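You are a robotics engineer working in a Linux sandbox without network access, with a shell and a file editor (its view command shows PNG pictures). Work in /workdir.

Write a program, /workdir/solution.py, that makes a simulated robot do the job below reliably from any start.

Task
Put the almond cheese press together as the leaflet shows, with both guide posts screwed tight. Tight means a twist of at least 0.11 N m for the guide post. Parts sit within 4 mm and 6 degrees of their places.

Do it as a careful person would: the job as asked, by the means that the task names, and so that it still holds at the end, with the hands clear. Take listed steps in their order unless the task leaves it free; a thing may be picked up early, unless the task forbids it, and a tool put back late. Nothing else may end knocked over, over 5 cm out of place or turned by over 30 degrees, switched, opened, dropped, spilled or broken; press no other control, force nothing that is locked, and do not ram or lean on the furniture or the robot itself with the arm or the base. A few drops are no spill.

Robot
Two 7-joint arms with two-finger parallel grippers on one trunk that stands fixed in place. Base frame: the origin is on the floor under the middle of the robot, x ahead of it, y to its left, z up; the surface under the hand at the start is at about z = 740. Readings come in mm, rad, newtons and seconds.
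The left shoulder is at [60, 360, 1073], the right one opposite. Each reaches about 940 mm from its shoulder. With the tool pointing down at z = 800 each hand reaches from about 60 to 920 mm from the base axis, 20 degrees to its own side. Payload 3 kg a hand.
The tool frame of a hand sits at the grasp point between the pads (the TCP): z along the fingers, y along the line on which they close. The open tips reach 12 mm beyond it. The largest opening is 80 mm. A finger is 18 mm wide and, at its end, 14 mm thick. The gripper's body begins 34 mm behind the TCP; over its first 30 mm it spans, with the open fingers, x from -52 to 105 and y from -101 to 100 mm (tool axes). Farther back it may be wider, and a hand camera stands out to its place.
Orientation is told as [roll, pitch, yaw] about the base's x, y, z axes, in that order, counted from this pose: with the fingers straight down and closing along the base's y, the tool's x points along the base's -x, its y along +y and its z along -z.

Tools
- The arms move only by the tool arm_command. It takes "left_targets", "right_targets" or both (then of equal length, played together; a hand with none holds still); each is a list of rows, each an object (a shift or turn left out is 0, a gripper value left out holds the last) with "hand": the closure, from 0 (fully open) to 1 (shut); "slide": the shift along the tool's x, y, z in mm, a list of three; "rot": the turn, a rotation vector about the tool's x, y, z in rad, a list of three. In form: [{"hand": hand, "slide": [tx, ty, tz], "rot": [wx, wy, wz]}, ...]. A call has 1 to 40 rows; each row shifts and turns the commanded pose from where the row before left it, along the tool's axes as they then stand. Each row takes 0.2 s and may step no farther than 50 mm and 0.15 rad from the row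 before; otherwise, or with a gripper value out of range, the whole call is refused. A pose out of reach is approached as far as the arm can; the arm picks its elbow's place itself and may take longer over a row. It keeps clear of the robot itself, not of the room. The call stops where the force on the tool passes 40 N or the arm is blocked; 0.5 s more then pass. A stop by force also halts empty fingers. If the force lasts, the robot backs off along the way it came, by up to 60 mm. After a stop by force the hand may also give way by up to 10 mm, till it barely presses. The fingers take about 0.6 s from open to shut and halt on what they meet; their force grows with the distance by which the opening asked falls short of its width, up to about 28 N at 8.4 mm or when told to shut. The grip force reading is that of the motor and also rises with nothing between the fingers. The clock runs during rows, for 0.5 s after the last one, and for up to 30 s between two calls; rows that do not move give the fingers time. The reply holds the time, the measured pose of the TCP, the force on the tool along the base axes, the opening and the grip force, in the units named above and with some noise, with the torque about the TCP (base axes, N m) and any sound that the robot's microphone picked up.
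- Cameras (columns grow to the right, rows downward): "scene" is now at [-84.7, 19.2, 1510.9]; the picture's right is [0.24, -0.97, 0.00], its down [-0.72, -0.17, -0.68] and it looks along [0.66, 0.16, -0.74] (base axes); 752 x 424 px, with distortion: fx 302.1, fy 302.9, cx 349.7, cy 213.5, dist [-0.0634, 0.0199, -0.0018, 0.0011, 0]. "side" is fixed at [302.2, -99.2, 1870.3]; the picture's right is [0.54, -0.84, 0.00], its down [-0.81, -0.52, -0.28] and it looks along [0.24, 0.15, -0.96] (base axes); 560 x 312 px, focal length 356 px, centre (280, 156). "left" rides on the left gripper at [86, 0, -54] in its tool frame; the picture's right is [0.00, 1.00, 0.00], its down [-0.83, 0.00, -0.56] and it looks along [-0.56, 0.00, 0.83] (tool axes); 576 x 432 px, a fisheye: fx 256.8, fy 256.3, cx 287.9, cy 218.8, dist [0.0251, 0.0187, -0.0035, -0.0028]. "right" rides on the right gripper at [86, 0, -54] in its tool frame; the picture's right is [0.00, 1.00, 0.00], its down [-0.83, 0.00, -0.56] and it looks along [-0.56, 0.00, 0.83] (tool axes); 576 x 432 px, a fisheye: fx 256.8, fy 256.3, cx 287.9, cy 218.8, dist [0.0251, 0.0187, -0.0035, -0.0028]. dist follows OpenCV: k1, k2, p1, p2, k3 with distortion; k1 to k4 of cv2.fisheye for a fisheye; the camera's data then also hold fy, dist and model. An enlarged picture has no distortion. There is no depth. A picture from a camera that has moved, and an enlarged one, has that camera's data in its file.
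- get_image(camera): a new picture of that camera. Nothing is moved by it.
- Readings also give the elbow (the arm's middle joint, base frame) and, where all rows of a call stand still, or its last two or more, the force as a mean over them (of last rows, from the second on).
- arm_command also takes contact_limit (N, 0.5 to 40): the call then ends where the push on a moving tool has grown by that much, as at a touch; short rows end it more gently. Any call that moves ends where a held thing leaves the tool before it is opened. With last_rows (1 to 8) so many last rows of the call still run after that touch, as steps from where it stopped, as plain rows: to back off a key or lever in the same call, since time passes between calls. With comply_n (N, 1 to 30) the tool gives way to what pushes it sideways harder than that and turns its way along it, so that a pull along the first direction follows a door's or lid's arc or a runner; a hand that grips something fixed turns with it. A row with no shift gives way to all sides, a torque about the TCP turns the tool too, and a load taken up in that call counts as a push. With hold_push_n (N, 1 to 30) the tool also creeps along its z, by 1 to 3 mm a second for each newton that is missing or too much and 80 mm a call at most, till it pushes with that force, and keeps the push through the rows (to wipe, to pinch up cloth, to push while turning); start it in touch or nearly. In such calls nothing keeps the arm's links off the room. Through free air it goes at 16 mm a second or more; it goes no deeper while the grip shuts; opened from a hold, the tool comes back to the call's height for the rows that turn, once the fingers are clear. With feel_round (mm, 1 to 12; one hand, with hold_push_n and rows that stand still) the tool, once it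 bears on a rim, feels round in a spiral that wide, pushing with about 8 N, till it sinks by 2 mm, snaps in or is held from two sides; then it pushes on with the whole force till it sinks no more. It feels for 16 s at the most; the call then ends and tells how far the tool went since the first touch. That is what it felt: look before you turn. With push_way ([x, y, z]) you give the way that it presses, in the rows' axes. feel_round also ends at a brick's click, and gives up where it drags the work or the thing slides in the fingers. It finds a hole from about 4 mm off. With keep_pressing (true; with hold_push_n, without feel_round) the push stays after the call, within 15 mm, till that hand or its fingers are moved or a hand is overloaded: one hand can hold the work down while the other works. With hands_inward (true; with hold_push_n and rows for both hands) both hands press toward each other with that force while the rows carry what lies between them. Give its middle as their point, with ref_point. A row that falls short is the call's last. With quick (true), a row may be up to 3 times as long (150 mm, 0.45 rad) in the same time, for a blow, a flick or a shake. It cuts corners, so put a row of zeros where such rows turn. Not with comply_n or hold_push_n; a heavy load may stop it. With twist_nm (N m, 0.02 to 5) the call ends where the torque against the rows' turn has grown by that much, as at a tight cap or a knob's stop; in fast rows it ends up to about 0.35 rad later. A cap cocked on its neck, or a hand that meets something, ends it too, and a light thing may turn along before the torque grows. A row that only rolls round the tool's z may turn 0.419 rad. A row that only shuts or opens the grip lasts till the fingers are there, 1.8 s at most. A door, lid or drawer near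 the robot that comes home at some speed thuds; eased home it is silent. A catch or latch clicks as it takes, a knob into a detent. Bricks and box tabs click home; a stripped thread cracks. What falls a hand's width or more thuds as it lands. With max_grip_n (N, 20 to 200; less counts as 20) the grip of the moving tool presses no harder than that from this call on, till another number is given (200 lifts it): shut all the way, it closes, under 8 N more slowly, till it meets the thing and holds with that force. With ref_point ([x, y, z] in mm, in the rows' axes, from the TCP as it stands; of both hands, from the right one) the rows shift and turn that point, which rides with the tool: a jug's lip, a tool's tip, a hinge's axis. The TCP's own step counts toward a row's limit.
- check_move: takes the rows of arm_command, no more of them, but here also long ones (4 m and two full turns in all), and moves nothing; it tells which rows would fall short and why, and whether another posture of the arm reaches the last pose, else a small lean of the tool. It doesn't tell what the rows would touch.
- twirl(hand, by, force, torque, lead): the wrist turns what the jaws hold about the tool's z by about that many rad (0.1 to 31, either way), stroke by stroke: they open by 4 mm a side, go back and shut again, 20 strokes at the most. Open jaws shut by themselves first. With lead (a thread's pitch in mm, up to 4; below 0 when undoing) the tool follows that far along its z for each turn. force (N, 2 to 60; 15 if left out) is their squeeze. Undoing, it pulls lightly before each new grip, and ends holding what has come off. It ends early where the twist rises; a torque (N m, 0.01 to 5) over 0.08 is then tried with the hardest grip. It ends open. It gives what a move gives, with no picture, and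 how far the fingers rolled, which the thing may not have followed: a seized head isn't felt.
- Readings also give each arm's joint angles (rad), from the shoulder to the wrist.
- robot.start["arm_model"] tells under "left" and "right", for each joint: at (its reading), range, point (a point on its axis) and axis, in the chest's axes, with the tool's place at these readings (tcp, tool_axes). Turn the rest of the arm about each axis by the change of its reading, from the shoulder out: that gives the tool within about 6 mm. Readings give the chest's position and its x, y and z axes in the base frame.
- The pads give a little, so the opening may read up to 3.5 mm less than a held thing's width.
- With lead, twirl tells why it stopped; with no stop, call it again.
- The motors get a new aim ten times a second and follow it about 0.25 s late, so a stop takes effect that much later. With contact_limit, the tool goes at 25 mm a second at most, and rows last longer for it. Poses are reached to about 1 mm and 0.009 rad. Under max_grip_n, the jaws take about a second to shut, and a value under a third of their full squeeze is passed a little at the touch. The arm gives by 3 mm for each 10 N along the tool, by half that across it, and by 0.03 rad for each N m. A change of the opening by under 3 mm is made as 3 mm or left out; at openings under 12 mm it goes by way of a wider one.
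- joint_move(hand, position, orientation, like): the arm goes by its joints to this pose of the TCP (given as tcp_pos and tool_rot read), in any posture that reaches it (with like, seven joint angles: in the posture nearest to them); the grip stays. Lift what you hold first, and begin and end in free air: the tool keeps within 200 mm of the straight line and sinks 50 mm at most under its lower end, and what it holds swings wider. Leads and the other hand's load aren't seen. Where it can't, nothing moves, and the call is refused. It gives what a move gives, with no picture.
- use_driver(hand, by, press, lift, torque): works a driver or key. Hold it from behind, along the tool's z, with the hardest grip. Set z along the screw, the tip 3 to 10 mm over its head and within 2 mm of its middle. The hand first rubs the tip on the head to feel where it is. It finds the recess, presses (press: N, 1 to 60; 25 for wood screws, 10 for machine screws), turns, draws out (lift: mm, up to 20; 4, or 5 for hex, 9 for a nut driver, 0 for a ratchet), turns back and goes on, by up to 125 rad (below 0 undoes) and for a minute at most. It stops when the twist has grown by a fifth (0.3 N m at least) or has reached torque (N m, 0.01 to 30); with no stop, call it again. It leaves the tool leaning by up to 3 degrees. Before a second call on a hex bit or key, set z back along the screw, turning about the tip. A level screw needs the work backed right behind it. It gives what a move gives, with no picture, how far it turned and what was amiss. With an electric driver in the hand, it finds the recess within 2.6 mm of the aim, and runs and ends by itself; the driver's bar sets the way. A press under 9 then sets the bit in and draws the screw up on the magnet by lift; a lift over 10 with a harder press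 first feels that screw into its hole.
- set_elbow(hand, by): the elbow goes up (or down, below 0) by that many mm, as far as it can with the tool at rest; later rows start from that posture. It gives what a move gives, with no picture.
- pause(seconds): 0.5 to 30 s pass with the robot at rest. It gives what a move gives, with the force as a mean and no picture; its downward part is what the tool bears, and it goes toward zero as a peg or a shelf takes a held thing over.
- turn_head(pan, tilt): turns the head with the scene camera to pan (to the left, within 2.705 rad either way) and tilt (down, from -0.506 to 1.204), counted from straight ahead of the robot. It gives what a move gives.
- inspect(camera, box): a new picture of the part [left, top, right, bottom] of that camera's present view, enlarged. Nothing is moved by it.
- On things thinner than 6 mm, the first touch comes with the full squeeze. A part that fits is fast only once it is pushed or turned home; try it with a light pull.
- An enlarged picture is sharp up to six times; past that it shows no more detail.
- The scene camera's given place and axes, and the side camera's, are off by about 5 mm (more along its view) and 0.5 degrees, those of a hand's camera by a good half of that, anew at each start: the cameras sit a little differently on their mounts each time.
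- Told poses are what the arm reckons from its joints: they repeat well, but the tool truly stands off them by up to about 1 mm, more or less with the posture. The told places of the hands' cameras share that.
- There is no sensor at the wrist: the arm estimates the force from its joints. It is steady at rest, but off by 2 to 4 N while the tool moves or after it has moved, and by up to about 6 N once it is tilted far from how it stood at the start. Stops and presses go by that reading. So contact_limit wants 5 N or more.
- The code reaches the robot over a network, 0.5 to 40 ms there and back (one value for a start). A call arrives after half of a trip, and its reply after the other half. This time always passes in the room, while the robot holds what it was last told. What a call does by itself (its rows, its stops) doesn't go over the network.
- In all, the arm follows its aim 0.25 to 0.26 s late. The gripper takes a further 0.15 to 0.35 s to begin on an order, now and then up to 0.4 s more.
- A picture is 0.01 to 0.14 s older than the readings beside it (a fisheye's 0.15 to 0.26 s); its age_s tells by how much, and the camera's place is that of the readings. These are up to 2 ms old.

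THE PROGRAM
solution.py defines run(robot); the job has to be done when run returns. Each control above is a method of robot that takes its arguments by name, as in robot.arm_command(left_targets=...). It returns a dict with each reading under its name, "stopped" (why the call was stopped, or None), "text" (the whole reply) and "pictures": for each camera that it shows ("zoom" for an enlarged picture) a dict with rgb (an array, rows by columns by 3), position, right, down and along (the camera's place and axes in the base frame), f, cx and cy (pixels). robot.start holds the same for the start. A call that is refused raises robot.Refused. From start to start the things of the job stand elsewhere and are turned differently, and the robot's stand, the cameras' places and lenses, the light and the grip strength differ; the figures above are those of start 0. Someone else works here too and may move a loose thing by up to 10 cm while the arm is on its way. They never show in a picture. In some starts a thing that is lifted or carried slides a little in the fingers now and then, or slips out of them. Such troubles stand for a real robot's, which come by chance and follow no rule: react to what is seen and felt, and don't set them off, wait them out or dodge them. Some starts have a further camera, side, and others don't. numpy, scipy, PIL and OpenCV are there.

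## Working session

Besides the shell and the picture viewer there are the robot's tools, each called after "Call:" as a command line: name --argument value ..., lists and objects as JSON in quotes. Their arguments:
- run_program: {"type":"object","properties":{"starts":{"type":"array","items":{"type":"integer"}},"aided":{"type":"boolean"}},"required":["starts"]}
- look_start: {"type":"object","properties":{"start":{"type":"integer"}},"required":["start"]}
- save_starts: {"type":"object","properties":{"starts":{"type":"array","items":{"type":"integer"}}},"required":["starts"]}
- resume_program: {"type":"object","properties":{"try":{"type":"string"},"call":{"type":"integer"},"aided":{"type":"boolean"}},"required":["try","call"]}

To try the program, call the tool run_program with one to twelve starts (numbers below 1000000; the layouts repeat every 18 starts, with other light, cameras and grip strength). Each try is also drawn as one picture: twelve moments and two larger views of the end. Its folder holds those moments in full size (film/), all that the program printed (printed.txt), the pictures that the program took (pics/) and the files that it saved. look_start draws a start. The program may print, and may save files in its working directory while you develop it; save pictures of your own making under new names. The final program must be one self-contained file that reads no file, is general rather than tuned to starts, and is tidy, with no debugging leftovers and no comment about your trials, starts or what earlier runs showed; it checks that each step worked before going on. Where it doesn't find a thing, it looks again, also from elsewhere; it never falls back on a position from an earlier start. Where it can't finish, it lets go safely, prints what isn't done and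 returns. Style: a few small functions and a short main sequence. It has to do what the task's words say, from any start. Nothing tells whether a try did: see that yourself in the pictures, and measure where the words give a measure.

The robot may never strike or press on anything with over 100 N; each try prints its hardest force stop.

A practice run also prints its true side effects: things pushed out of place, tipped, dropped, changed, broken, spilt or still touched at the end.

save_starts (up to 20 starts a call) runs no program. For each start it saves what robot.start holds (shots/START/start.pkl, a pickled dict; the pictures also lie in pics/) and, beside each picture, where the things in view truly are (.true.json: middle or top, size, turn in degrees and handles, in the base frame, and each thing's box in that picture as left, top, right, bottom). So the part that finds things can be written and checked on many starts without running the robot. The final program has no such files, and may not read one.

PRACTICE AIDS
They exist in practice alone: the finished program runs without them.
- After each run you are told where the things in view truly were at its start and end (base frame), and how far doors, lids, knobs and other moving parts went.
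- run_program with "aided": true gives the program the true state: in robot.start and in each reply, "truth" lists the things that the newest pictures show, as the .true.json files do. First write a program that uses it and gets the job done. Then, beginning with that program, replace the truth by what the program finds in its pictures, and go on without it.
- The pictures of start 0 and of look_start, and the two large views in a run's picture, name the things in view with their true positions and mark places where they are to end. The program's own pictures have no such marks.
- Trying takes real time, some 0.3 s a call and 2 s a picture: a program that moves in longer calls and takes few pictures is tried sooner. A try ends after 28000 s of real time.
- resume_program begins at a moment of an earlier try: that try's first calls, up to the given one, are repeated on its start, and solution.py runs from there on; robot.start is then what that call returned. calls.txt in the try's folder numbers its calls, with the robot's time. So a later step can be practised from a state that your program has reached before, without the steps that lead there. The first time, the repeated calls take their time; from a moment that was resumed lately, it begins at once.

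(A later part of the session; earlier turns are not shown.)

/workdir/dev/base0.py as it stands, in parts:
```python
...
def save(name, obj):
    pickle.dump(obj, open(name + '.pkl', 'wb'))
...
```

Call:
run_program --starts '[224,225,226,227,228,229,230,231,232,233,234,235]'

```text
start 224: the program ran to its end; ended at 882 s after 499 calls; force stops 0; side effects: none; picture: runs/036_start224/film.png
truly, at the start (base frame, mm): press base middle [661.0, 38.0, 759.0], turned -90.0 degrees; drip tray middle [510.0, 358.0, 752.0], turned 31.0 degrees; cheese mould middle [529.0, -153.0, 767.0], turned -43.0 degrees; follower middle [802.0, -227.0, 777.0], turned -75.0 degrees; iron weight middle [648.0, -218.0, 755.0], turned 64.0 degrees; cheese mould middle [557.0, -285.0, 767.0], turned 0.0 degrees; follower middle [887.0, -310.0, 777.0], turned 17.0 degrees; iron weight middle [670.0, -309.0, 755.0], turned -105.0 degrees; pressing board middle [765.0, 60.0, 761.0], turned -88.0 degrees; tie bar middle [442.0, 125.0, 748.0], turned 8.0 degrees; guide post middle [744.0, 299.0, 838.0], turned -128.0 degrees; guide post middle [704.0, 249.0, 838.0], turned -128.0 degrees; peg block middle [724.0, 274.0, 754.0], turned -128.0 degrees; carrying knob middle [633.0, 480.0, 792.0], turned -90.0 degrees; yellow stick lid middle [593.0, 580.0, 804.0], turned 0.0 degrees; cheese press leaflet middle [930.0, 83.0, 873.0], turned -89.0 degrees
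truly, at the end (base frame, mm): press base middle [659.0, 37.0, 759.0], turned -89.0 degrees; drip tray middle [659.0, 37.0, 778.0], turned -89.0 degrees; cheese mould middle [660.0, -1.0, 797.0], turned -72.0 degrees; follower middle [657.0, 73.0, 811.0], turned -89.0 degrees; iron weight middle [659.0, 85.0, 880.0], turned -55.0 degrees; cheese mould middle [657.0, 74.0, 797.0], turned -14.0 degrees; follower middle [660.0, -1.0, 811.0], turned -103.0 degrees; iron weight middle [661.0, -12.0, 880.0], turned -59.0 degrees; pressing board middle [659.0, 37.0, 870.0], turned -88.0 degrees; tie bar middle [659.0, 37.0, 924.0], turned -89.0 degrees; guide post middle [661.0, -63.0, 851.0], turned -145.0 degrees; guide post middle [657.0, 137.0, 851.0], turned -89.0 degrees; teal stick lid middle [550.0, 580.0, 804.0], turned 0.0 degrees; yellow stick lid middle [593.0, 580.0, 804.0], turned 0.0 degrees; pink stick lid middle [636.0, 580.0, 804.0], turned 0.0 degrees
The press is together.

start 225: the program ran to its end; ended at 876 s after 529 calls; force stops 0; side effects: none; picture: runs/036_start225/film.png
truly, at the start (base frame, mm): press base middle [647.0, 180.0, 759.0], turned -90.0 degrees; drip tray middle [632.0, 434.0, 752.0], turned -84.0 degrees; cheese mould middle [722.0, -37.0, 767.0], turned 175.0 degrees; follower middle [450.0, 255.0, 777.0], turned 37.0 degrees; iron weight middle [617.0, -20.0, 755.0], turned 153.0 degrees; cheese mould middle [798.0, -153.0, 767.0], turned 151.0 degrees; follower middle [662.0, -119.0, 777.0], turned 68.0 degrees; iron weight middle [442.0, 76.0, 755.0], turned -15.0 degrees; pressing board middle [791.0, 217.0, 761.0], turned -88.0 degrees; tie bar middle [550.0, 208.0, 748.0], turned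 -93.0 degrees; guide post middle [745.0, 465.0, 838.0], turned -89.0 degrees; guide post middle [746.0, 401.0, 838.0], turned -89.0 degrees; carrying knob middle [633.0, 630.0, 792.0], turned -90.0 degrees; peg block middle [746.0, 433.0, 754.0], turned -89.0 degrees; teal stick lid middle [550.0, 730.0, 804.0], turned 0.0 degrees; yellow stick lid middle [593.0, 730.0, 804.0], turned 0.0 degrees
truly, at the end (base frame, mm): press base middle [645.0, 179.0, 759.0], turned -90.0 degrees; drip tray middle [645.0, 178.0, 778.0], turned -90.0 degrees; cheese mould middle [644.0, 139.0, 797.0], turned 160.0 degrees; follower middle [645.0, 215.0, 811.0], turned 37.0 degrees; iron weight middle [646.0, 130.0, 880.0], turned 167.0 degrees; cheese mould middle [645.0, 215.0, 797.0], turned 166.0 degrees; follower middle [645.0, 138.0, 811.0], turned 68.0 degrees; iron weight middle [646.0, 226.0, 880.0], turned -29.0 degrees; pressing board middle [646.0, 179.0, 870.0], turned -90.0 degrees; tie bar middle [645.0, 179.0, 924.0], turned -90.0 degrees; guide post middle [645.0, 79.0, 851.0], turned -133.0 degrees; guide post middle [646.0, 279.0, 851.0], turned -90.0 degrees; teal stick lid middle [550.0, 730.0, 804.0], turned 0.0 degrees; yellow stick lid middle [593.0, 730.0, 804.0], turned 0.0 degrees; pink stick lid middle [636.0, 730.0, 804.0], turned 0.0 degrees; carrying knob middle [633.0, 630.0, 792.0], turned -90.0 degrees
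The press is together.

start 226: the program ran to its end; ended at 956 s after 540 calls; force stops 0; side effects: none; picture: runs/036_start226/film.png
truly, at the start (base frame, mm): press base middle [656.0, 162.0, 759.0], turned -90.0 degrees; drip tray middle [557.0, 451.0, 752.0], turned -177.0 degrees; cheese mould middle [409.0, -59.0, 767.0], turned 179.0 degrees; follower middle [846.0, -135.0, 777.0], turned -13.0 degrees; iron weight middle [724.0, -95.0, 755.0], turned 127.0 degrees; cheese mould middle [560.0, -187.0, 767.0], turned 142.0 degrees; follower middle [699.0, -216.0, 777.0], turned -155.0 degrees; iron weight middle [633.0, -70.0, 755.0], turned 176.0 degrees; pressing board middle [762.0, 190.0, 761.0], turned 88.0 degrees; tie bar middle [421.0, 210.0, 748.0], turned 103.0 degrees; guide post middle [746.0, 444.0, 838.0], turned -95.0 degrees; guide post middle [741.0, 380.0, 838.0], turned -95.0 degrees; peg block middle [744.0, 412.0, 754.0], turned -95.0 degrees; carrying knob middle [633.0, 580.0, 792.0], turned -90.0 degrees
truly, at the end (base frame, mm): press base middle [655.0, 161.0, 759.0], turned -90.0 degrees; drip tray middle [656.0, 161.0, 778.0], turned 90.0 degrees; cheese mould middle [656.0, 123.0, 797.0], turned -136.0 degrees; follower middle [657.0, 200.0, 811.0], turned 7.0 degrees; iron weight middle [656.0, 209.0, 880.0], turned -176.0 degrees; cheese mould middle [656.0, 200.0, 797.0], turned 172.0 degrees; follower middle [657.0, 123.0, 811.0], turned -155.0 degrees; iron weight middle [656.0, 113.0, 880.0], turned -125.0 degrees; pressing board middle [656.0, 161.0, 870.0], turned 90.0 degrees; tie bar middle [656.0, 162.0, 924.0], turned 90.0 degrees; guide post middle [655.0, 61.0, 851.0], turned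 -133.0 degrees; guide post middle [656.0, 261.0, 851.0], turned -87.0 degrees; teal stick lid middle [550.0, 680.0, 804.0], turned 0.0 degrees; yellow stick lid middle [593.0, 680.0, 804.0], turned 0.0 degrees; pink stick lid middle [636.0, 680.0, 804.0], turned 0.0 degrees; carrying knob middle [633.0, 580.0, 792.0], turned -90.0 degrees
Setback: the left hand was stopped: stopped in row 3 (left hand): the held thing left the tool; the commanded pose is now the measured one.
The press is together.

start 227: the program ran to its end; ended at 951 s after 527 calls; force stops 0; side effects: none; picture: runs/036_start227/film.png
truly, at the start (base frame, mm): press base middle [709.0, 90.0, 759.0], turned -87.0 degrees; drip tray middle [541.0, 311.0, 752.0], turned 148.0 degrees; cheese mould middle [750.0, -302.0, 767.0], turned -87.0 degrees; follower middle [582.0, -131.0, 777.0], turned -86.0 degrees; iron weight middle [769.0, -105.0, 755.0], turned -85.0 degrees; cheese mould middle [546.0, -302.0, 767.0], turned -6.0 degrees; follower middle [459.0, 84.0, 777.0], turned -147.0 degrees; iron weight middle [832.0, -193.0, 755.0], turned -160.0 degrees; pressing board middle [832.0, 101.0, 761.0], turned -96.0 degrees; tie bar middle [588.0, 78.0, 748.0], turned -91.0 degrees; guide post middle [784.0, 356.0, 838.0], turned -61.0 degrees; guide post middle [815.0, 300.0, 838.0], turned -61.0 degrees; carrying knob middle [683.0, 530.0, 792.0], turned -90.0 degrees; peg block middle [799.0, 328.0, 754.0], turned -61.0 degrees; teal stick lid middle [600.0, 630.0, 804.0], turned 0.0 degrees; yellow stick lid middle [643.0, 630.0, 804.0], turned 0.0 degrees
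truly, at the end (base frame, mm): press base middle [707.0, 89.0, 759.0], turned -87.0 degrees; drip tray middle [707.0, 89.0, 778.0], turned 93.0 degrees; cheese mould middle [708.0, 50.0, 797.0], turned -71.0 degrees; follower middle [707.0, 50.0, 811.0], turned -98.0 degrees; iron weight middle [709.0, 42.0, 880.0], turned -68.0 degrees; cheese mould middle [706.0, 126.0, 797.0], turned -3.0 degrees; follower middle [705.0, 126.0, 811.0], turned -128.0 degrees; iron weight middle [705.0, 138.0, 880.0], turned -157.0 degrees; pressing board middle [707.0, 90.0, 870.0], turned -87.0 degrees; tie bar middle [707.0, 89.0, 924.0], turned -88.0 degrees; guide post middle [711.0, -11.0, 851.0], turned -85.0 degrees; guide post middle [703.0, 189.0, 851.0], turned -72.0 degrees; teal stick lid middle [600.0, 630.0, 804.0], turned 0.0 degrees; yellow stick lid middle [643.0, 630.0, 804.0], turned 0.0 degrees
The press is together.

start 228: the program ran to its end; ended at 959 s after 537 calls; force stops 0; side effects: none; picture: runs/036_start228/film.png
truly, at the start (base frame, mm): press base middle [704.0, 109.0, 759.0], turned -88.0 degrees; drip tray middle [537.0, 382.0, 752.0], turned 65.0 degrees; cheese mould middle [598.0, -141.0, 767.0], turned -140.0 degrees; follower middle [515.0, 92.0, 777.0], turned -87.0 degrees; iron weight middle [729.0, -213.0, 755.0], turned -79.0 degrees; cheese mould middle [525.0, -284.0, 767.0], turned -32.0 degrees; follower middle [756.0, -121.0, 777.0], turned 141.0 degrees; iron weight middle [810.0, -320.0, 755.0], turned 124.0 degrees; pressing board middle [819.0, 117.0, 761.0], turned -91.0 degrees; tie bar middle [607.0, 50.0, 748.0], turned -90.0 degrees; guide post middle [754.0, 352.0, 838.0], turned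 -83.0 degrees; guide post middle [762.0, 289.0, 838.0], turned -83.0 degrees; peg block middle [758.0, 321.0, 754.0], turned -83.0 degrees; carrying knob middle [683.0, 530.0, 792.0], turned -90.0 degrees; teal stick lid middle [601.0, 630.0, 804.0], turned 0.0 degrees; yellow stick lid middle [643.0, 630.0, 804.0], turned 0.0 degrees
truly, at the end (base frame, mm): press base middle [700.0, 107.0, 759.0], turned -90.0 degrees; drip tray middle [700.0, 106.0, 778.0], turned 90.0 degrees; cheese mould middle [700.0, 67.0, 797.0], turned -94.0 degrees; follower middle [700.0, 144.0, 811.0], turned -71.0 degrees; iron weight middle [701.0, 59.0, 880.0], turned -63.0 degrees; cheese mould middle [700.0, 143.0, 797.0], turned 75.0 degrees; follower middle [700.0, 66.0, 811.0], turned 141.0 degrees; iron weight middle [700.0, 155.0, 880.0], turned 125.0 degrees; pressing board middle [701.0, 106.0, 870.0], turned -90.0 degrees; tie bar middle [700.0, 107.0, 924.0], turned -90.0 degrees; guide post middle [700.0, 7.0, 851.0], turned -103.0 degrees; guide post middle [699.0, 207.0, 851.0], turned -88.0 degrees; teal stick lid middle [601.0, 630.0, 804.0], turned 0.0 degrees; yellow stick lid middle [643.0, 630.0, 804.0], turned 0.0 degrees
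The press is together.

start 229: the program ran to its end; ended at 941 s after 527 calls; force stops 0; side effects: none; picture: runs/036_start229/film.png
truly, at the start (base frame, mm): press base middle [703.0, 150.0, 759.0], turned -90.0 degrees; drip tray middle [539.0, 352.0, 752.0], turned -167.0 degrees; cheese mould middle [564.0, -193.0, 767.0], turned 85.0 degrees; follower middle [781.0, -119.0, 777.0], turned 52.0 degrees; iron weight middle [684.0, -229.0, 755.0], turned 139.0 degrees; cheese mould middle [665.0, -62.0, 767.0], turned -129.0 degrees; follower middle [524.0, 12.0, 777.0], turned -120.0 degrees; iron weight middle [898.0, -172.0, 755.0], turned 117.0 degrees; pressing board middle [812.0, 122.0, 761.0], turned -85.0 degrees; tie bar middle [495.0, 169.0, 748.0], turned -52.0 degrees; guide post middle [803.0, 385.0, 838.0], turned -94.0 degrees; guide post middle [799.0, 321.0, 838.0], turned -94.0 degrees; carrying knob middle [683.0, 580.0, 792.0], turned -90.0 degrees; peg block middle [801.0, 353.0, 754.0], turned -94.0 degrees; teal stick lid middle [600.0, 680.0, 804.0], turned 0.0 degrees; yellow stick lid middle [643.0, 680.0, 804.0], turned 0.0 degrees
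truly, at the end (base frame, mm): press base middle [694.0, 149.0, 759.0], turned -94.0 degrees; drip tray middle [694.0, 148.0, 778.0], turned 86.0 degrees; cheese mould middle [697.0, 186.0, 797.0], turned 110.0 degrees; follower middle [692.0, 110.0, 811.0], turned 48.0 degrees; iron weight middle [692.0, 102.0, 880.0], turned 164.0 degrees; cheese mould middle [692.0, 110.0, 797.0], turned -104.0 degrees; follower middle [696.0, 187.0, 811.0], turned -109.0 degrees; iron weight middle [699.0, 197.0, 880.0], turned 7.0 degrees; pressing board middle [695.0, 149.0, 870.0], turned -94.0 degrees; tie bar middle [694.0, 149.0, 924.0], turned -94.0 degrees; guide post middle [687.0, 49.0, 851.0], turned -107.0 degrees; guide post middle [702.0, 249.0, 851.0], turned -92.0 degrees; teal stick lid middle [600.0, 680.0, 804.0], turned 0.0 degrees; yellow stick lid middle [643.0, 680.0, 804.0], turned 0.0 degrees
The press is together.

start 230: the program ran to its end; ended at 1712 s after 982 calls; force stops 0; side effects: none; picture: runs/036_start230/film.png
truly, at the start (base frame, mm): press base middle [703.0, 168.0, 759.0], turned -91.0 degrees; drip tray middle [570.0, 399.0, 752.0], turned 101.0 degrees; cheese mould middle [532.0, 11.0, 767.0], turned -30.0 degrees; follower middle [432.0, -2.0, 777.0], turned 106.0 degrees; iron weight middle [785.0, -162.0, 755.0], turned 98.0 degrees; cheese mould middle [662.0, -95.0, 767.0], turned -62.0 degrees; follower middle [600.0, -237.0, 777.0], turned 14.0 degrees; iron weight middle [911.0, -208.0, 755.0], turned -125.0 degrees; pressing board middle [826.0, 91.0, 761.0], turned -95.0 degrees; tie bar middle [499.0, 201.0, 748.0], turned -31.0 degrees; guide post middle [798.0, 442.0, 838.0], turned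 -65.0 degrees; guide post middle [826.0, 384.0, 838.0], turned -65.0 degrees; carrying knob middle [683.0, 580.0, 792.0], turned -90.0 degrees; peg block middle [812.0, 413.0, 754.0], turned -65.0 degrees; teal stick lid middle [600.0, 680.0, 804.0], turned 0.0 degrees; yellow stick lid middle [643.0, 680.0, 804.0], turned 0.0 degrees
truly, at the end (base frame, mm): press base middle [700.0, 167.0, 759.0], turned -94.0 degrees; drip tray middle [700.0, 167.0, 778.0], turned 86.0 degrees; cheese mould middle [698.0, 129.0, 797.0], turned -34.0 degrees; follower middle [703.0, 204.0, 811.0], turned 132.0 degrees; iron weight middle [698.0, 119.0, 880.0], turned 139.0 degrees; cheese mould middle [703.0, 204.0, 797.0], turned -52.0 degrees; follower middle [698.0, 129.0, 811.0], turned 25.0 degrees; iron weight middle [705.0, 215.0, 880.0], turned 146.0 degrees; pressing board middle [701.0, 167.0, 870.0], turned -94.0 degrees; tie bar middle [700.0, 168.0, 924.0], turned -94.0 degrees; guide post middle [693.0, 68.0, 851.0], turned -91.0 degrees; guide post middle [707.0, 267.0, 851.0], turned -60.0 degrees; teal stick lid middle [600.0, 680.0, 804.0], turned 0.0 degrees; yellow stick lid middle [643.0, 680.0, 804.0], turned 0.0 degrees
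Setback: the right hand was stopped: stopped in row 5 (right hand): the held thing left the tool; the commanded pose is now the measured one.
Setback: the left hand was stopped: stopped in row 4 (left hand): the held thing left the tool; the commanded pose is now the measured one.
Setback: no hand can fit the weight.
Setback: no hand can fit the weight.
The press is together.

start 231: the program ran to its end; ended at 920 s after 517 calls; force stops 0; side effects: none; picture: runs/036_start231/film.png
truly, at the start (base frame, mm): press base middle [699.0, 162.0, 759.0], turned -94.0 degrees; drip tray middle [562.0, 421.0, 752.0], turned 38.0 degrees; cheese mould middle [708.0, -77.0, 767.0], turned -151.0 degrees; follower middle [546.0, -117.0, 777.0], turned 74.0 degrees; iron weight middle [824.0, -214.0, 755.0], turned 42.0 degrees; cheese mould middle [579.0, -13.0, 767.0], turned -9.0 degrees; follower middle [650.0, -258.0, 777.0], turned -67.0 degrees; iron weight middle [816.0, -77.0, 755.0], turned -43.0 degrees; pressing board middle [810.0, 119.0, 761.0], turned -91.0 degrees; tie bar middle [487.0, 153.0, 748.0], turned -107.0 degrees; guide post middle [783.0, 421.0, 838.0], turned -97.0 degrees; guide post middle [776.0, 358.0, 838.0], turned -97.0 degrees; peg block middle [779.0, 389.0, 754.0], turned -97.0 degrees; carrying knob middle [683.0, 580.0, 792.0], turned -90.0 degrees
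truly, at the end (base frame, mm): press base middle [697.0, 161.0, 759.0], turned -94.0 degrees; drip tray middle [698.0, 161.0, 778.0], turned -94.0 degrees; cheese mould middle [700.0, 199.0, 797.0], turned -35.0 degrees; follower middle [699.0, 200.0, 811.0], turned 101.0 degrees; iron weight middle [700.0, 209.0, 880.0], turned 53.0 degrees; cheese mould middle [695.0, 122.0, 797.0], turned 31.0 degrees; follower middle [696.0, 123.0, 811.0], turned 19.0 degrees; iron weight middle [695.0, 114.0, 880.0], turned -17.0 degrees; pressing board middle [697.0, 161.0, 870.0], turned 86.0 degrees; tie bar middle [697.0, 161.0, 924.0], turned -94.0 degrees; guide post middle [690.0, 62.0, 851.0], turned -123.0 degrees; guide post middle [704.0, 261.0, 851.0], turned -79.0 degrees; teal stick lid middle [600.0, 680.0, 804.0], turned 0.0 degrees; yellow stick lid middle [643.0, 680.0, 804.0], turned 0.0 degrees
The press is together.

start 232: the program ran to its end; ended at 1029 s after 534 calls; force stops 0; side effects: none; picture: runs/036_start232/film.png
truly, at the start (base frame, mm): press base middle [658.0, 206.0, 759.0], turned -94.0 degrees; drip tray middle [408.0, 390.0, 752.0], turned -98.0 degrees; cheese mould middle [645.0, 11.0, 767.0], turned -53.0 degrees; follower middle [394.0, 76.0, 777.0], turned 148.0 degrees; iron weight middle [582.0, -226.0, 755.0], turned -26.0 degrees; cheese mould middle [869.0, -181.0, 767.0], turned 90.0 degrees; follower middle [827.0, -55.0, 777.0], turned 171.0 degrees; iron weight middle [694.0, -86.0, 755.0], turned -60.0 degrees; pressing board middle [789.0, 224.0, 761.0], turned -91.0 degrees; tie bar middle [421.0, 182.0, 748.0], turned 8.0 degrees; guide post middle [667.0, 500.0, 838.0], turned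 -115.0 degrees; guide post middle [640.0, 443.0, 838.0], turned -115.0 degrees; peg block middle [654.0, 472.0, 754.0], turned -115.0 degrees; carrying knob middle [633.0, 630.0, 792.0], turned -90.0 degrees; teal stick lid middle [551.0, 730.0, 804.0], turned 0.0 degrees; yellow stick lid middle [593.0, 730.0, 804.0], turned 0.0 degrees
truly, at the end (base frame, mm): press base middle [657.0, 204.0, 759.0], turned -95.0 degrees; drip tray middle [657.0, 204.0, 778.0], turned 85.0 degrees; cheese mould middle [654.0, 167.0, 797.0], turned 122.0 degrees; follower middle [661.0, 241.0, 811.0], turned 173.0 degrees; iron weight middle [661.0, 253.0, 880.0], turned -31.0 degrees; cheese mould middle [661.0, 241.0, 797.0], turned 175.0 degrees; follower middle [653.0, 167.0, 811.0], turned 109.0 degrees; iron weight middle [654.0, 157.0, 880.0], turned -49.0 degrees; pressing board middle [658.0, 205.0, 870.0], turned -94.0 degrees; tie bar middle [657.0, 205.0, 924.0], turned -95.0 degrees; guide post middle [649.0, 105.0, 851.0], turned -153.0 degrees; guide post middle [665.0, 304.0, 851.0], turned -80.0 degrees; teal stick lid middle [551.0, 730.0, 804.0], turned 0.0 degrees; yellow stick lid middle [593.0, 730.0, 804.0], turned 0.0 degrees; pink stick lid middle [636.0, 730.0, 804.0], turned 0.0 degrees; carrying knob middle [633.0, 630.0, 792.0], turned -90.0 degrees
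The press is together.

start 233: the program ran to its end; ended at 988 s after 548 calls; force stops 0; side effects: none; picture: runs/036_start233/film.png
truly, at the start (base frame, mm): press base middle [658.0, 163.0, 759.0], turned -92.0 degrees; drip tray middle [459.0, 384.0, 752.0], turned -122.0 degrees; cheese mould middle [702.0, -114.0, 767.0], turned -178.0 degrees; follower middle [665.0, -31.0, 777.0], turned 145.0 degrees; iron weight middle [640.0, -219.0, 755.0], turned 101.0 degrees; cheese mould middle [510.0, -27.0, 767.0], turned -25.0 degrees; follower middle [524.0, -154.0, 777.0], turned 4.0 degrees; iron weight middle [821.0, -127.0, 755.0], turned -38.0 degrees; pressing board middle [773.0, 150.0, 761.0], turned -90.0 degrees; tie bar middle [422.0, 161.0, 748.0], turned 31.0 degrees; guide post middle [638.0, 457.0, 838.0], turned -82.0 degrees; guide post middle [648.0, 393.0, 838.0], turned -82.0 degrees; peg block middle [643.0, 425.0, 754.0], turned -82.0 degrees; carrying knob middle [633.0, 580.0, 792.0], turned -90.0 degrees; teal stick lid middle [551.0, 680.0, 804.0], turned 0.0 degrees; yellow stick lid middle [593.0, 680.0, 804.0], turned 0.0 degrees
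truly, at the end (base frame, mm): press base middle [655.0, 162.0, 759.0], turned -94.0 degrees; drip tray middle [656.0, 161.0, 778.0], turned 87.0 degrees; cheese mould middle [658.0, 198.0, 797.0], turned 150.0 degrees; follower middle [658.0, 197.0, 811.0], turned 141.0 degrees; iron weight middle [660.0, 210.0, 880.0], turned -142.0 degrees; cheese mould middle [654.0, 123.0, 797.0], turned 17.0 degrees; follower middle [653.0, 122.0, 811.0], turned -15.0 degrees; iron weight middle [653.0, 114.0, 880.0], turned 18.0 degrees; pressing board middle [656.0, 162.0, 870.0], turned -94.0 degrees; tie bar middle [655.0, 161.0, 924.0], turned 87.0 degrees; guide post middle [649.0, 62.0, 851.0], turned -120.0 degrees; guide post middle [661.0, 261.0, 851.0], turned -73.0 degrees; teal stick lid middle [551.0, 680.0, 804.0], turned 0.0 degrees; yellow stick lid middle [593.0, 680.0, 804.0], turned 0.0 degrees; pink stick lid middle [636.0, 680.0, 804.0], turned 0.0 degrees; carrying knob middle [633.0, 580.0, 792.0], turned -90.0 degrees
Setback: the fingers did not close on the mould.
The press is together.

start 234: the program ran to its end; ended at 950 s after 542 calls; force stops 0; side effects: none; picture: runs/036_start234/film.png
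truly, at the start (base frame, mm): press base middle [638.0, 63.0, 759.0], turned -77.0 degrees; drip tray middle [465.0, 455.0, 752.0], turned -114.0 degrees; cheese mould middle [604.0, -254.0, 767.0], turned -11.0 degrees; follower middle [527.0, -140.0, 777.0], turned 106.0 degrees; iron weight middle [752.0, -123.0, 755.0], turned -111.0 degrees; cheese mould middle [738.0, -231.0, 767.0], turned 41.0 degrees; follower middle [457.0, -13.0, 777.0], turned -167.0 degrees; iron weight middle [863.0, -240.0, 755.0], turned 145.0 degrees; pressing board middle [771.0, 67.0, 761.0], turned -88.0 degrees; tie bar middle [454.0, 147.0, 748.0], turned -109.0 degrees; guide post middle [626.0, 397.0, 838.0], turned -89.0 degrees; guide post middle [626.0, 333.0, 838.0], turned -89.0 degrees; peg block middle [626.0, 365.0, 754.0], turned -89.0 degrees
truly, at the end (base frame, mm): press base middle [634.0, 61.0, 759.0], turned -79.0 degrees; drip tray middle [634.0, 60.0, 778.0], turned -79.0 degrees; cheese mould middle [627.0, 96.0, 797.0], turned -14.0 degrees; follower middle [643.0, 22.0, 811.0], turned 103.0 degrees; iron weight middle [644.0, 14.0, 880.0], turned 51.0 degrees; cheese mould middle [643.0, 23.0, 797.0], turned 38.0 degrees; follower middle [627.0, 96.0, 811.0], turned -127.0 degrees; iron weight middle [626.0, 108.0, 880.0], turned -174.0 degrees; pressing board middle [634.0, 60.0, 870.0], turned -79.0 degrees; tie bar middle [634.0, 61.0, 924.0], turned -79.0 degrees; guide post middle [653.0, -37.0, 851.0], turned -118.0 degrees; guide post middle [614.0, 159.0, 851.0], turned -93.0 degrees; teal stick lid middle [551.0, 630.0, 804.0], turned 0.0 degrees; yellow stick lid middle [593.0, 630.0, 804.0], turned 0.0 degrees; pink stick lid middle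 [636.0, 630.0, 804.0], turned 0.0 degrees
Setback: the board is not where it was.
The press is together.

start 235: the program ran to its end; ended at 940 s after 530 calls; force stops 0; side effects: none; picture: runs/036_start235/film.png
truly, at the start (base frame, mm): press base middle [654.0, 126.0, 759.0], turned -85.0 degrees; drip tray middle [449.0, 379.0, 752.0], turned 0.0 degrees; cheese mould middle [438.0, -95.0, 767.0], turned 32.0 degrees; follower middle [926.0, -193.0, 777.0], turned -93.0 degrees; iron weight middle [490.0, 7.0, 755.0], turned 155.0 degrees; cheese mould middle [606.0, -78.0, 767.0], turned -162.0 degrees; follower middle [701.0, -225.0, 777.0], turned 148.0 degrees; iron weight middle [719.0, -67.0, 755.0], turned 102.0 degrees; pressing board middle [774.0, 147.0, 761.0], turned -90.0 degrees; tie bar middle [479.0, 175.0, 748.0], turned -59.0 degrees; guide post middle [685.0, 429.0, 838.0], turned -80.0 degrees; guide post middle [696.0, 366.0, 838.0], turned -80.0 degrees; peg block middle [690.0, 397.0, 754.0], turned -80.0 degrees
truly, at the end (base frame, mm): press base middle [653.0, 126.0, 759.0], turned -85.0 degrees; drip tray middle [654.0, 125.0, 778.0], turned -85.0 degrees; cheese mould middle [650.0, 163.0, 797.0], turned 67.0 degrees; follower middle [657.0, 87.0, 811.0], turned -13.0 degrees; iron weight middle [651.0, 175.0, 880.0], turned 160.0 degrees; cheese mould middle [657.0, 87.0, 797.0], turned -172.0 degrees; follower middle [649.0, 164.0, 811.0], turned 138.0 degrees; iron weight middle [657.0, 79.0, 880.0], turned 31.0 degrees; pressing board middle [654.0, 127.0, 870.0], turned -85.0 degrees; tie bar middle [653.0, 127.0, 924.0], turned -85.0 degrees; guide post middle [662.0, 26.0, 851.0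], turned -111.0 degrees; guide post middle [645.0, 226.0, 851.0], turned -84.0 degrees; teal stick lid middle [550.0, 680.0, 804.0], turned 0.0 degrees; yellow stick lid middle [593.0, 680.0, 804.0], turned 0.0 degrees; pink stick lid middle [636.0, 680.0, 804.0], turned 0.0 degrees; carrying knob middle [633.0, 580.0, 792.0], turned -90.0 degrees
The press is together.
```

```bash
cd /workdir/dev; cat chk.py; cat > /tmp/e036.txt <<'E'
224: 659 37 759 -89;659 37 778 -89;660 -1 797;657 73 811;659 85 880;657 74 797;660 -1 811;661 -12 880;659 37 870 -88;659 37 924 -89;661 -63 851;657 137 851
225: 645 179 759 -90;645 178 778 -90;644 139 797;645 215 811;646 130 880;645 215 797;645 138 811;646 226 880;646 179 870 -90;645 179 924 -90;645 79 851;646 279 851
226: 655 161 759 -90;656 161 778 90;656 123 797;657 200 811;656 209 880;656 200 797;657 123 811;656 113 880;656 161 870 90;656 162 924 90;655 61 851;656 261 851
227: 707 89 759 -87;707 89 778 93;708 50 797;707 50 811;709 42 880;706 126 797;705 126 811;705 138 880;707 90 870 -87;707 89 924 -88;711 -11 851;703 189 851
228: 700 107 759 -90;700 106 778 90;700 67 797;700 144 811;701 59 880;700 143 797;700 66 811;700 155 880;701 106 870 -90;700 107 924 -90;700 7 851;699 207 851
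229: 694 149 759 -94;694 148 778 86;697 186 797;692 110 811;692 102 880;692 110 797;696 187 811;699 197 880;695 149 870 -94;694 149 924 -94;687 49 851;702 249 851
230: 700 167 759 -94;700 167 778 86;698 129 797;703 204 811;698 119 880;703 204 797;698 129 811;705 215 880;701 167 870 -94;700 168 924 -94;693 68 851;707 267 851
231: 697 161 759 -94;698 161 778 -94;700 199 797;699 200 811;700 209 880;695 122 797;696 123 811;695 114 880;697 161 870 86;697 161 924 -94;690 62 851;704 261 851
232: 657 204 759 -95;657 204 778 85;654 167 797;661 241 811;661 253 880;661 241 797;653 167 811;654 157 880;658 205 870 -94;657 205 924 -95;649 105 851;665 304 851
233: 655 162 759 -94;656 161 778 87;658 198 797;658 197 811;660 210 880;654 123 797;653 122 811;653 114 880;656 162 870 -94;655 161 924 87;649 62 851;661 261 851
234: 634 61 759 -79;634 60 778 -79;627 96 797;643 22 811;644 14 880;643 23 797;627 96 811;626 108 880;634 60 870 -79;634 61 924 -79;653 -37 851;614 159 851
235: 653 126 759 -85;654 125 778 -85;650 163 797;657 87 811;651 175 880;657 87 797;649 164 811;657 79 880;654 127 870 -85;653 127 924 -85;662 26 851;645 226 851
E
python3 chk.py /tmp/e036.txt; ls ../runs/036_start230; grep -n -i "thud\|left the tool\|click\|crack\|leant" ../runs/036_start2*/calls.txt | head -30
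```

```text
import sys, re, numpy as np
# usage: chk.py file ; file holds lines "start N: base x y z yaw | tray ... " pasted from the end reports
Z = dict(tray=778, mould=797, follower=811, weight=880, board=870, bar=924, post=851)
X = dict(tray=0, mould=38, follower=38, weight=48, board=0, bar=0, post=100)
ORDER = 'base tray mould follower weight mould follower weight board bar post post'.split()
for line in open(sys.argv[1]):
    n, rest = line.split(':')
    v = [np.array(p.split(), float) for p in rest.split(';')]
    p1, p2 = v[-2][:2], v[-1][:2]
    b = v[0]; u = np.array([np.cos(np.radians(b[3])), np.sin(np.radians(b[3]))])
    worst, turn = 0, 0
    for k, q in zip(ORDER[1:], v[1:]):
        d = q[:2] - b[:2]; a, c = d @ u, d @ [-u[1], u[0]]
        worst = max(worst, np.linalg.norm([abs(a) - X[k], c, q[2] - Z[k]]))
        if k in ('tray', 'board', 'bar'): turn = max(turn, abs((q[3] - b[3] + 90) % 180 - 90))
    print(n, 'worst %.1f mm, %.0f deg' % (worst, turn))
224 worst 2.4 mm, 1 deg
225 worst 3.0 mm, 0 deg
226 worst 2.2 mm, 0 deg
227 worst 2.2 mm, 1 deg
228 worst 3.0 mm, 0 deg
229 worst 1.7 mm, 0 deg
230 worst 1.7 mm, 0 deg
231 worst 1.7 mm, 0 deg
232 worst 1.4 mm, 1 deg
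233 worst 2.9 mm, 1 deg
234 worst 2.4 mm, 0 deg
235 worst 2.5 mm, 0 deg
calls.txt
film
film.png
pics
printed.txt
solution.py
```

View /workdir/runs/036_start230/film.png

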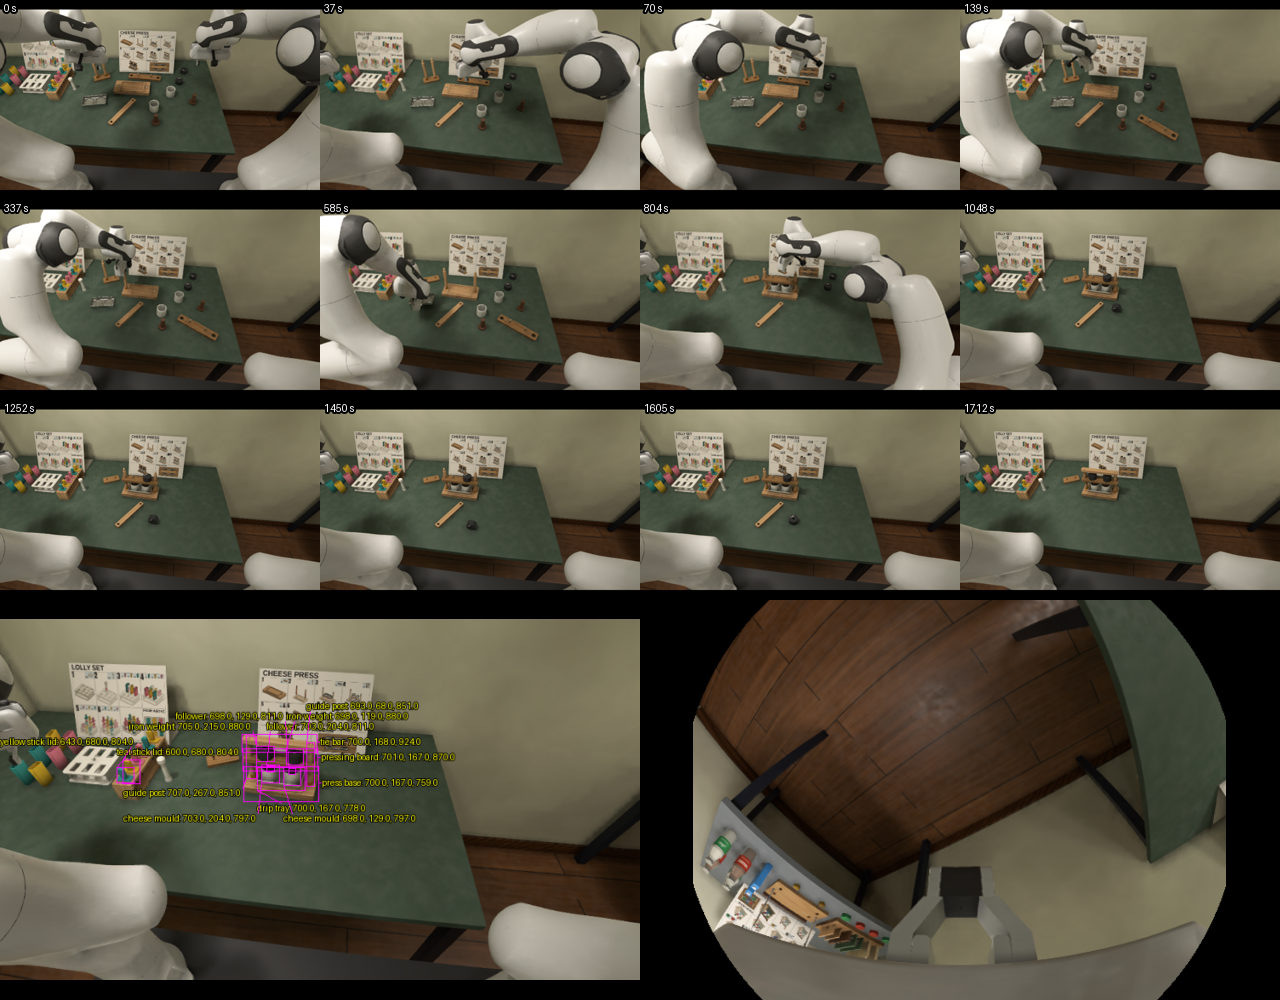

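```bash
cd /workdir/runs/036_start230; cat printed.txt | head -20; ls pics | wc -l; ls film; awk 'NR>=500 && NR<=990' calls.txt | cut -c1-170 | awk 'NR%1==0' | grep -n -i "inspect\|get_image\|contact_limit\|stopped" | head -150 | cut -c1-200
```

```text
Setback: the right hand was stopped: stopped in row 5 (right hand): the held thing left the tool; the commanded pose is now the measured one.
Setback: the left hand was stopped: stopped in row 4 (left hand): the held thing left the tool; the commanded pose is now the measured one.
Setback: no hand can fit the weight.
Setback: no hand can fit the weight.
The press is together.
514
00_0s.png
01_37s.png
02_70s.png
03_139s.png
04_337s.png
05_585s.png
06_804s.png
07_1048s.png
08_1252s.png
09_1450s.png
10_1605s.png
11_1712s.png
6:505 952.1 s get_image
8:507 952.8 s inspect
15:514 967.5 s get_image
17:516 968.7 s inspect
23:522 974.7 s get_image
25:524 975.5 s inspect
31:530 984.6 s inspect
37:536 995.6 s get_image
38:537 995.6 s inspect
39:538 995.6 s inspect
43:542 1002.4 s inspect
46:545 1006.1 s inspect
49:548 1008.7 s inspect
52:551 1011.2 s inspect
55:554 1013.6 s inspect
58:557 1016.3 s inspect
69:568 1047.5 s get_image
70:569 1047.5 s inspect
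71:570 1047.6 s inspect
74:573 1053.5 s inspect
77:576 1057.2 s inspect
80:579 1059.8 s inspect
83:582 1062.3 s inspect
86:585 1064.8 s inspect
89:588 1067.4 s inspect
98:597 1096.6 s get_image
99:598 1096.6 s inspect
100:599 1096.6 s inspect
103:602 1102.9 s inspect
106:605 1106.6 s inspect
109:608 1109.2 s inspect
112:611 1111.7 s inspect
115:614 1114.3 s inspect
118:617 1116.9 s inspect
127:626 1145.3 s get_image
128:627 1145.3 s inspect
129:628 1145.3 s inspect
132:631 1151.3 s inspect
135:634 1154.9 s inspect
138:637 1157.6 s inspect
141:640 1160.0 s inspect
144:643 1162.5 s inspect
147:646 1165.2 s inspect
157:656 1194.5 s get_image
158:657 1194.5 s inspect
159:658 1194.5 s inspect
163:662 1201.2 s inspect
166:665 1204.9 s inspect
169:668 1207.6 s inspect
172:671 1210.0 s inspect
175:674 1212.5 s inspect
178:677 1215.2 s inspect
180:679 1229.6 s get_image
181:680 1229.6 s inspect
182:681 1229.6 s inspect
192:691 1251.8 s get_image
193:692 1251.8 s inspect
194:693 1251.8 s inspect
197:696 1257.8 s inspect
200:699 1261.5 s inspect
203:702 1264.2 s inspect
206:705 1266.8 s inspect
209:708 1269.2 s inspect
212:711 1271.9 s inspect
221:720 1300.0 s get_image
222:721 1300.0 s inspect
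223:722 1300.0 s inspect
227:726 1306.8 s inspect
230:729 1310.4 s inspect
233:732 1313.1 s inspect
236:735 1315.5 s inspect
239:738 1318.0 s inspect
242:741 1320.7 s inspect
255:754 1363.9 s get_image
256:755 1363.9 s inspect
257:756 1364.0 s inspect
261:760 1370.7 s inspect
264:763 1374.4 s inspect
267:766 1377.0 s inspect
270:769 1379.5 s inspect
273:772 1381.9 s inspect
276:775 1384.6 s inspect
287:786 1414.1 s get_image
288:787 1414.1 s inspect
289:788 1414.1 s inspect
293:792 1420.8 s inspect
296:795 1424.5 s inspect
299:798 1427.3 s inspect
302:801 1429.7 s inspect
305:804 1432.2 s inspect
308:807 1435.0 s inspect
311:810 1450.4 s get_image
312:811 1450.4 s inspect
313:812 1450.5 s inspect
323:822 1476.4 s get_image
324:823 1476.4 s inspect
325:824 1476.4 s inspect
330:829 1483.6 s inspect
333:832 1487.3 s inspect
336:835 1490.0 s inspect
339:838 1492.5 s inspect
342:841 1494.9 s inspect
345:844 1497.6 s inspect
358:857 1540.7 s get_image
359:858 1540.8 s inspect
360:859 1540.8 s inspect
365:864 1548.4 s inspect
368:867 1552.1 s inspect
371:870 1554.7 s inspect
374:873 1557.2 s inspect
377:876 1559.8 s inspect
380:879 1562.4 s inspect
393:892 1604.8 s get_image
394:893 1604.8 s inspect
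395:894 1604.8 s inspect
399:898 1611.3 s inspect
402:901 1615.0 s inspect
405:904 1617.7 s inspect
408:907 1620.1 s inspect
411:910 1622.8 s inspect
414:913 1625.4 s inspect
419:918 1641.6 s get_image
421:920 1642.9 s inspect
427:926 1648.5 s get_image
429:928 1649.3 s inspect
434:933 1657.7 s inspect
439:938 1664.4 s inspect
446:945 1672.1 s inspect
450:949 1675.3 s get_image
452:951 1676.7 s inspect
457:956 1681.2 s get_image
459:958 1682.0 s inspect
465:964 1691.1 s inspect
469:968 1696.5 s inspect
478:977 1705.4 s inspect
481:980 1712.2 s get_image
482:981 1712.3 s inspect
483:982 1712.3 s inspect
```

```bash
cd /workdir/runs/036_start230; ls pics | grep png | awk -F_ '$1>=525' | tr '\n' ' ' | cut -c1-3000; cat ../../dev/mont.py; sed -n 555,600p calls.txt
```

```text
1004_zoom.png 1008_zoom.png 1017_zoom.png 1020_scene.png 1021_zoom.png 1022_zoom.png 529_zoom.png 536_zoom.png 543_right.png 545_zoom.png 552_left.png 554_zoom.png 560_left.png 562_zoom.png 569_zoom.png 575_scene.png 576_zoom.png 577_zoom.png 581_zoom.png 584_zoom.png 587_zoom.png 590_zoom.png 593_zoom.png 596_zoom.png 607_scene.png 608_zoom.png 609_zoom.png 612_zoom.png 615_zoom.png 618_zoom.png 621_zoom.png 624_zoom.png 627_zoom.png 636_scene.png 637_zoom.png 638_zoom.png 641_zoom.png 644_zoom.png 647_zoom.png 650_zoom.png 653_zoom.png 656_zoom.png 665_scene.png 666_zoom.png 667_zoom.png 670_zoom.png 673_zoom.png 676_zoom.png 679_zoom.png 682_zoom.png 685_zoom.png 695_scene.png 696_zoom.png 697_zoom.png 701_zoom.png 704_zoom.png 707_zoom.png 710_zoom.png 713_zoom.png 716_zoom.png 718_scene.png 719_zoom.png 720_zoom.png 730_scene.png 731_zoom.png 732_zoom.png 735_zoom.png 738_zoom.png 741_zoom.png 744_zoom.png 747_zoom.png 750_zoom.png 759_scene.png 760_zoom.png 761_zoom.png 765_zoom.png 768_zoom.png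 771_zoom.png 774_zoom.png 777_zoom.png 780_zoom.png 793_scene.png 794_zoom.png 795_zoom.png 799_zoom.png 802_zoom.png 805_zoom.png 808_zoom.png 811_zoom.png 814_zoom.png 825_scene.png 826_zoom.png 827_zoom.png 831_zoom.png 834_zoom.png 837_zoom.png 840_zoom.png 843_zoom.png 846_zoom.png 849_scene.png 850_zoom.png 851_zoom.png 861_scene.png 862_zoom.png 863_zoom.png 868_zoom.png 871_zoom.png 874_zoom.png 877_zoom.png 880_zoom.png 883_zoom.png 896_scene.png 897_zoom.png 898_zoom.png 903_zoom.png 906_zoom.png 909_zoom.png 912_zoom.png 915_zoom.png 918_zoom.png 931_scene.png 932_zoom.png 933_zoom.png 937_zoom.png 940_zoom.png 943_zoom.png 946_zoom.png 949_zoom.png 952_zoom.png 957_left.png 959_zoom.png 965_left.png 967_zoom.png 972_zoom.png 977_zoom.png 984_zoom.png 988_left.png 990_zoom.png 995_left.png 997_zoom.png 
import sys
from PIL import Image
# usage: mont.py out cols scale files...
out, cols, sc = sys.argv[1], int(sys.argv[2]), float(sys.argv[3])
ims=[Image.open(f).convert('RGB') for f in sys.argv[4:]]
ims=[i.resize((int(i.width*sc),int(i.height*sc))) for i in ims]
W=max(i.width for i in ims);H=max(i.height for i in ims)
rows=(len(ims)+cols-1)//cols
o=Image.new('RGB',(W*cols,H*rows))
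for j,i in enumerate(ims): o.paste(i,((j%cols)*W,(j//cols)*H))
o.save(out)
555 1015.6 s arm_command
556 1016.3 s arm_command
557 1016.3 s inspect
558 1028.1 s arm_command
559 1030.2 s arm_command
560 1030.9 s arm_command
561 1031.6 s arm_command
562 1036.3 s arm_command
563 1039.9 s arm_command
564 1040.8 s arm_command
565 1045.5 s arm_command
566 1046.2 s arm_command
567 1047.5 s joint_move
568 1047.5 s get_image
569 1047.5 s inspect
570 1047.6 s inspect
571 1052.8 s arm_command
572 1053.5 s arm_command
573 1053.5 s inspect
574 1056.5 s arm_command
575 1057.2 s arm_command
576 1057.2 s inspect
577 1059.1 s arm_command
578 1059.8 s arm_command
579 1059.8 s inspect
580 1061.6 s arm_command
581 1062.3 s arm_command
582 1062.3 s inspect
583 1064.0 s arm_command
584 1064.8 s arm_command
585 1064.8 s inspect
586 1066.7 s arm_command
587 1067.4 s arm_command
588 1067.4 s inspect
589 1078.1 s arm_command
590 1080.4 s arm_command
591 1085.1 s arm_command
592 1088.6 s arm_command
593 1089.5 s arm_command
594 1094.5 s arm_command
595 1095.2 s arm_command
596 1096.5 s joint_move
597 1096.6 s get_image
598 1096.6 s inspect
599 1096.6 s inspect
600 1102.2 s arm_command
```

```bash
cd /workdir/runs/036_start230/pics; python3 - <<'E'
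from PIL import Image, ImageDraw
fs="569 590 621 650 679 710 744 774 808 840 877 912 946".split()
ims=[]
for f in fs:
    i=Image.open(f+"_zoom.png").convert('RGB'); i.thumbnail((380,300)); ImageDraw.Draw(i).text((4,4),f,fill='yellow'); ims.append(i)
o=Image.new('RGB',(380*4,300*4))
for j,i in enumerate(ims): o.paste(i,((j%4)*380,(j//4)*300))
o.save('/tmp/m230.png')
E
```

```text
(no output)
```

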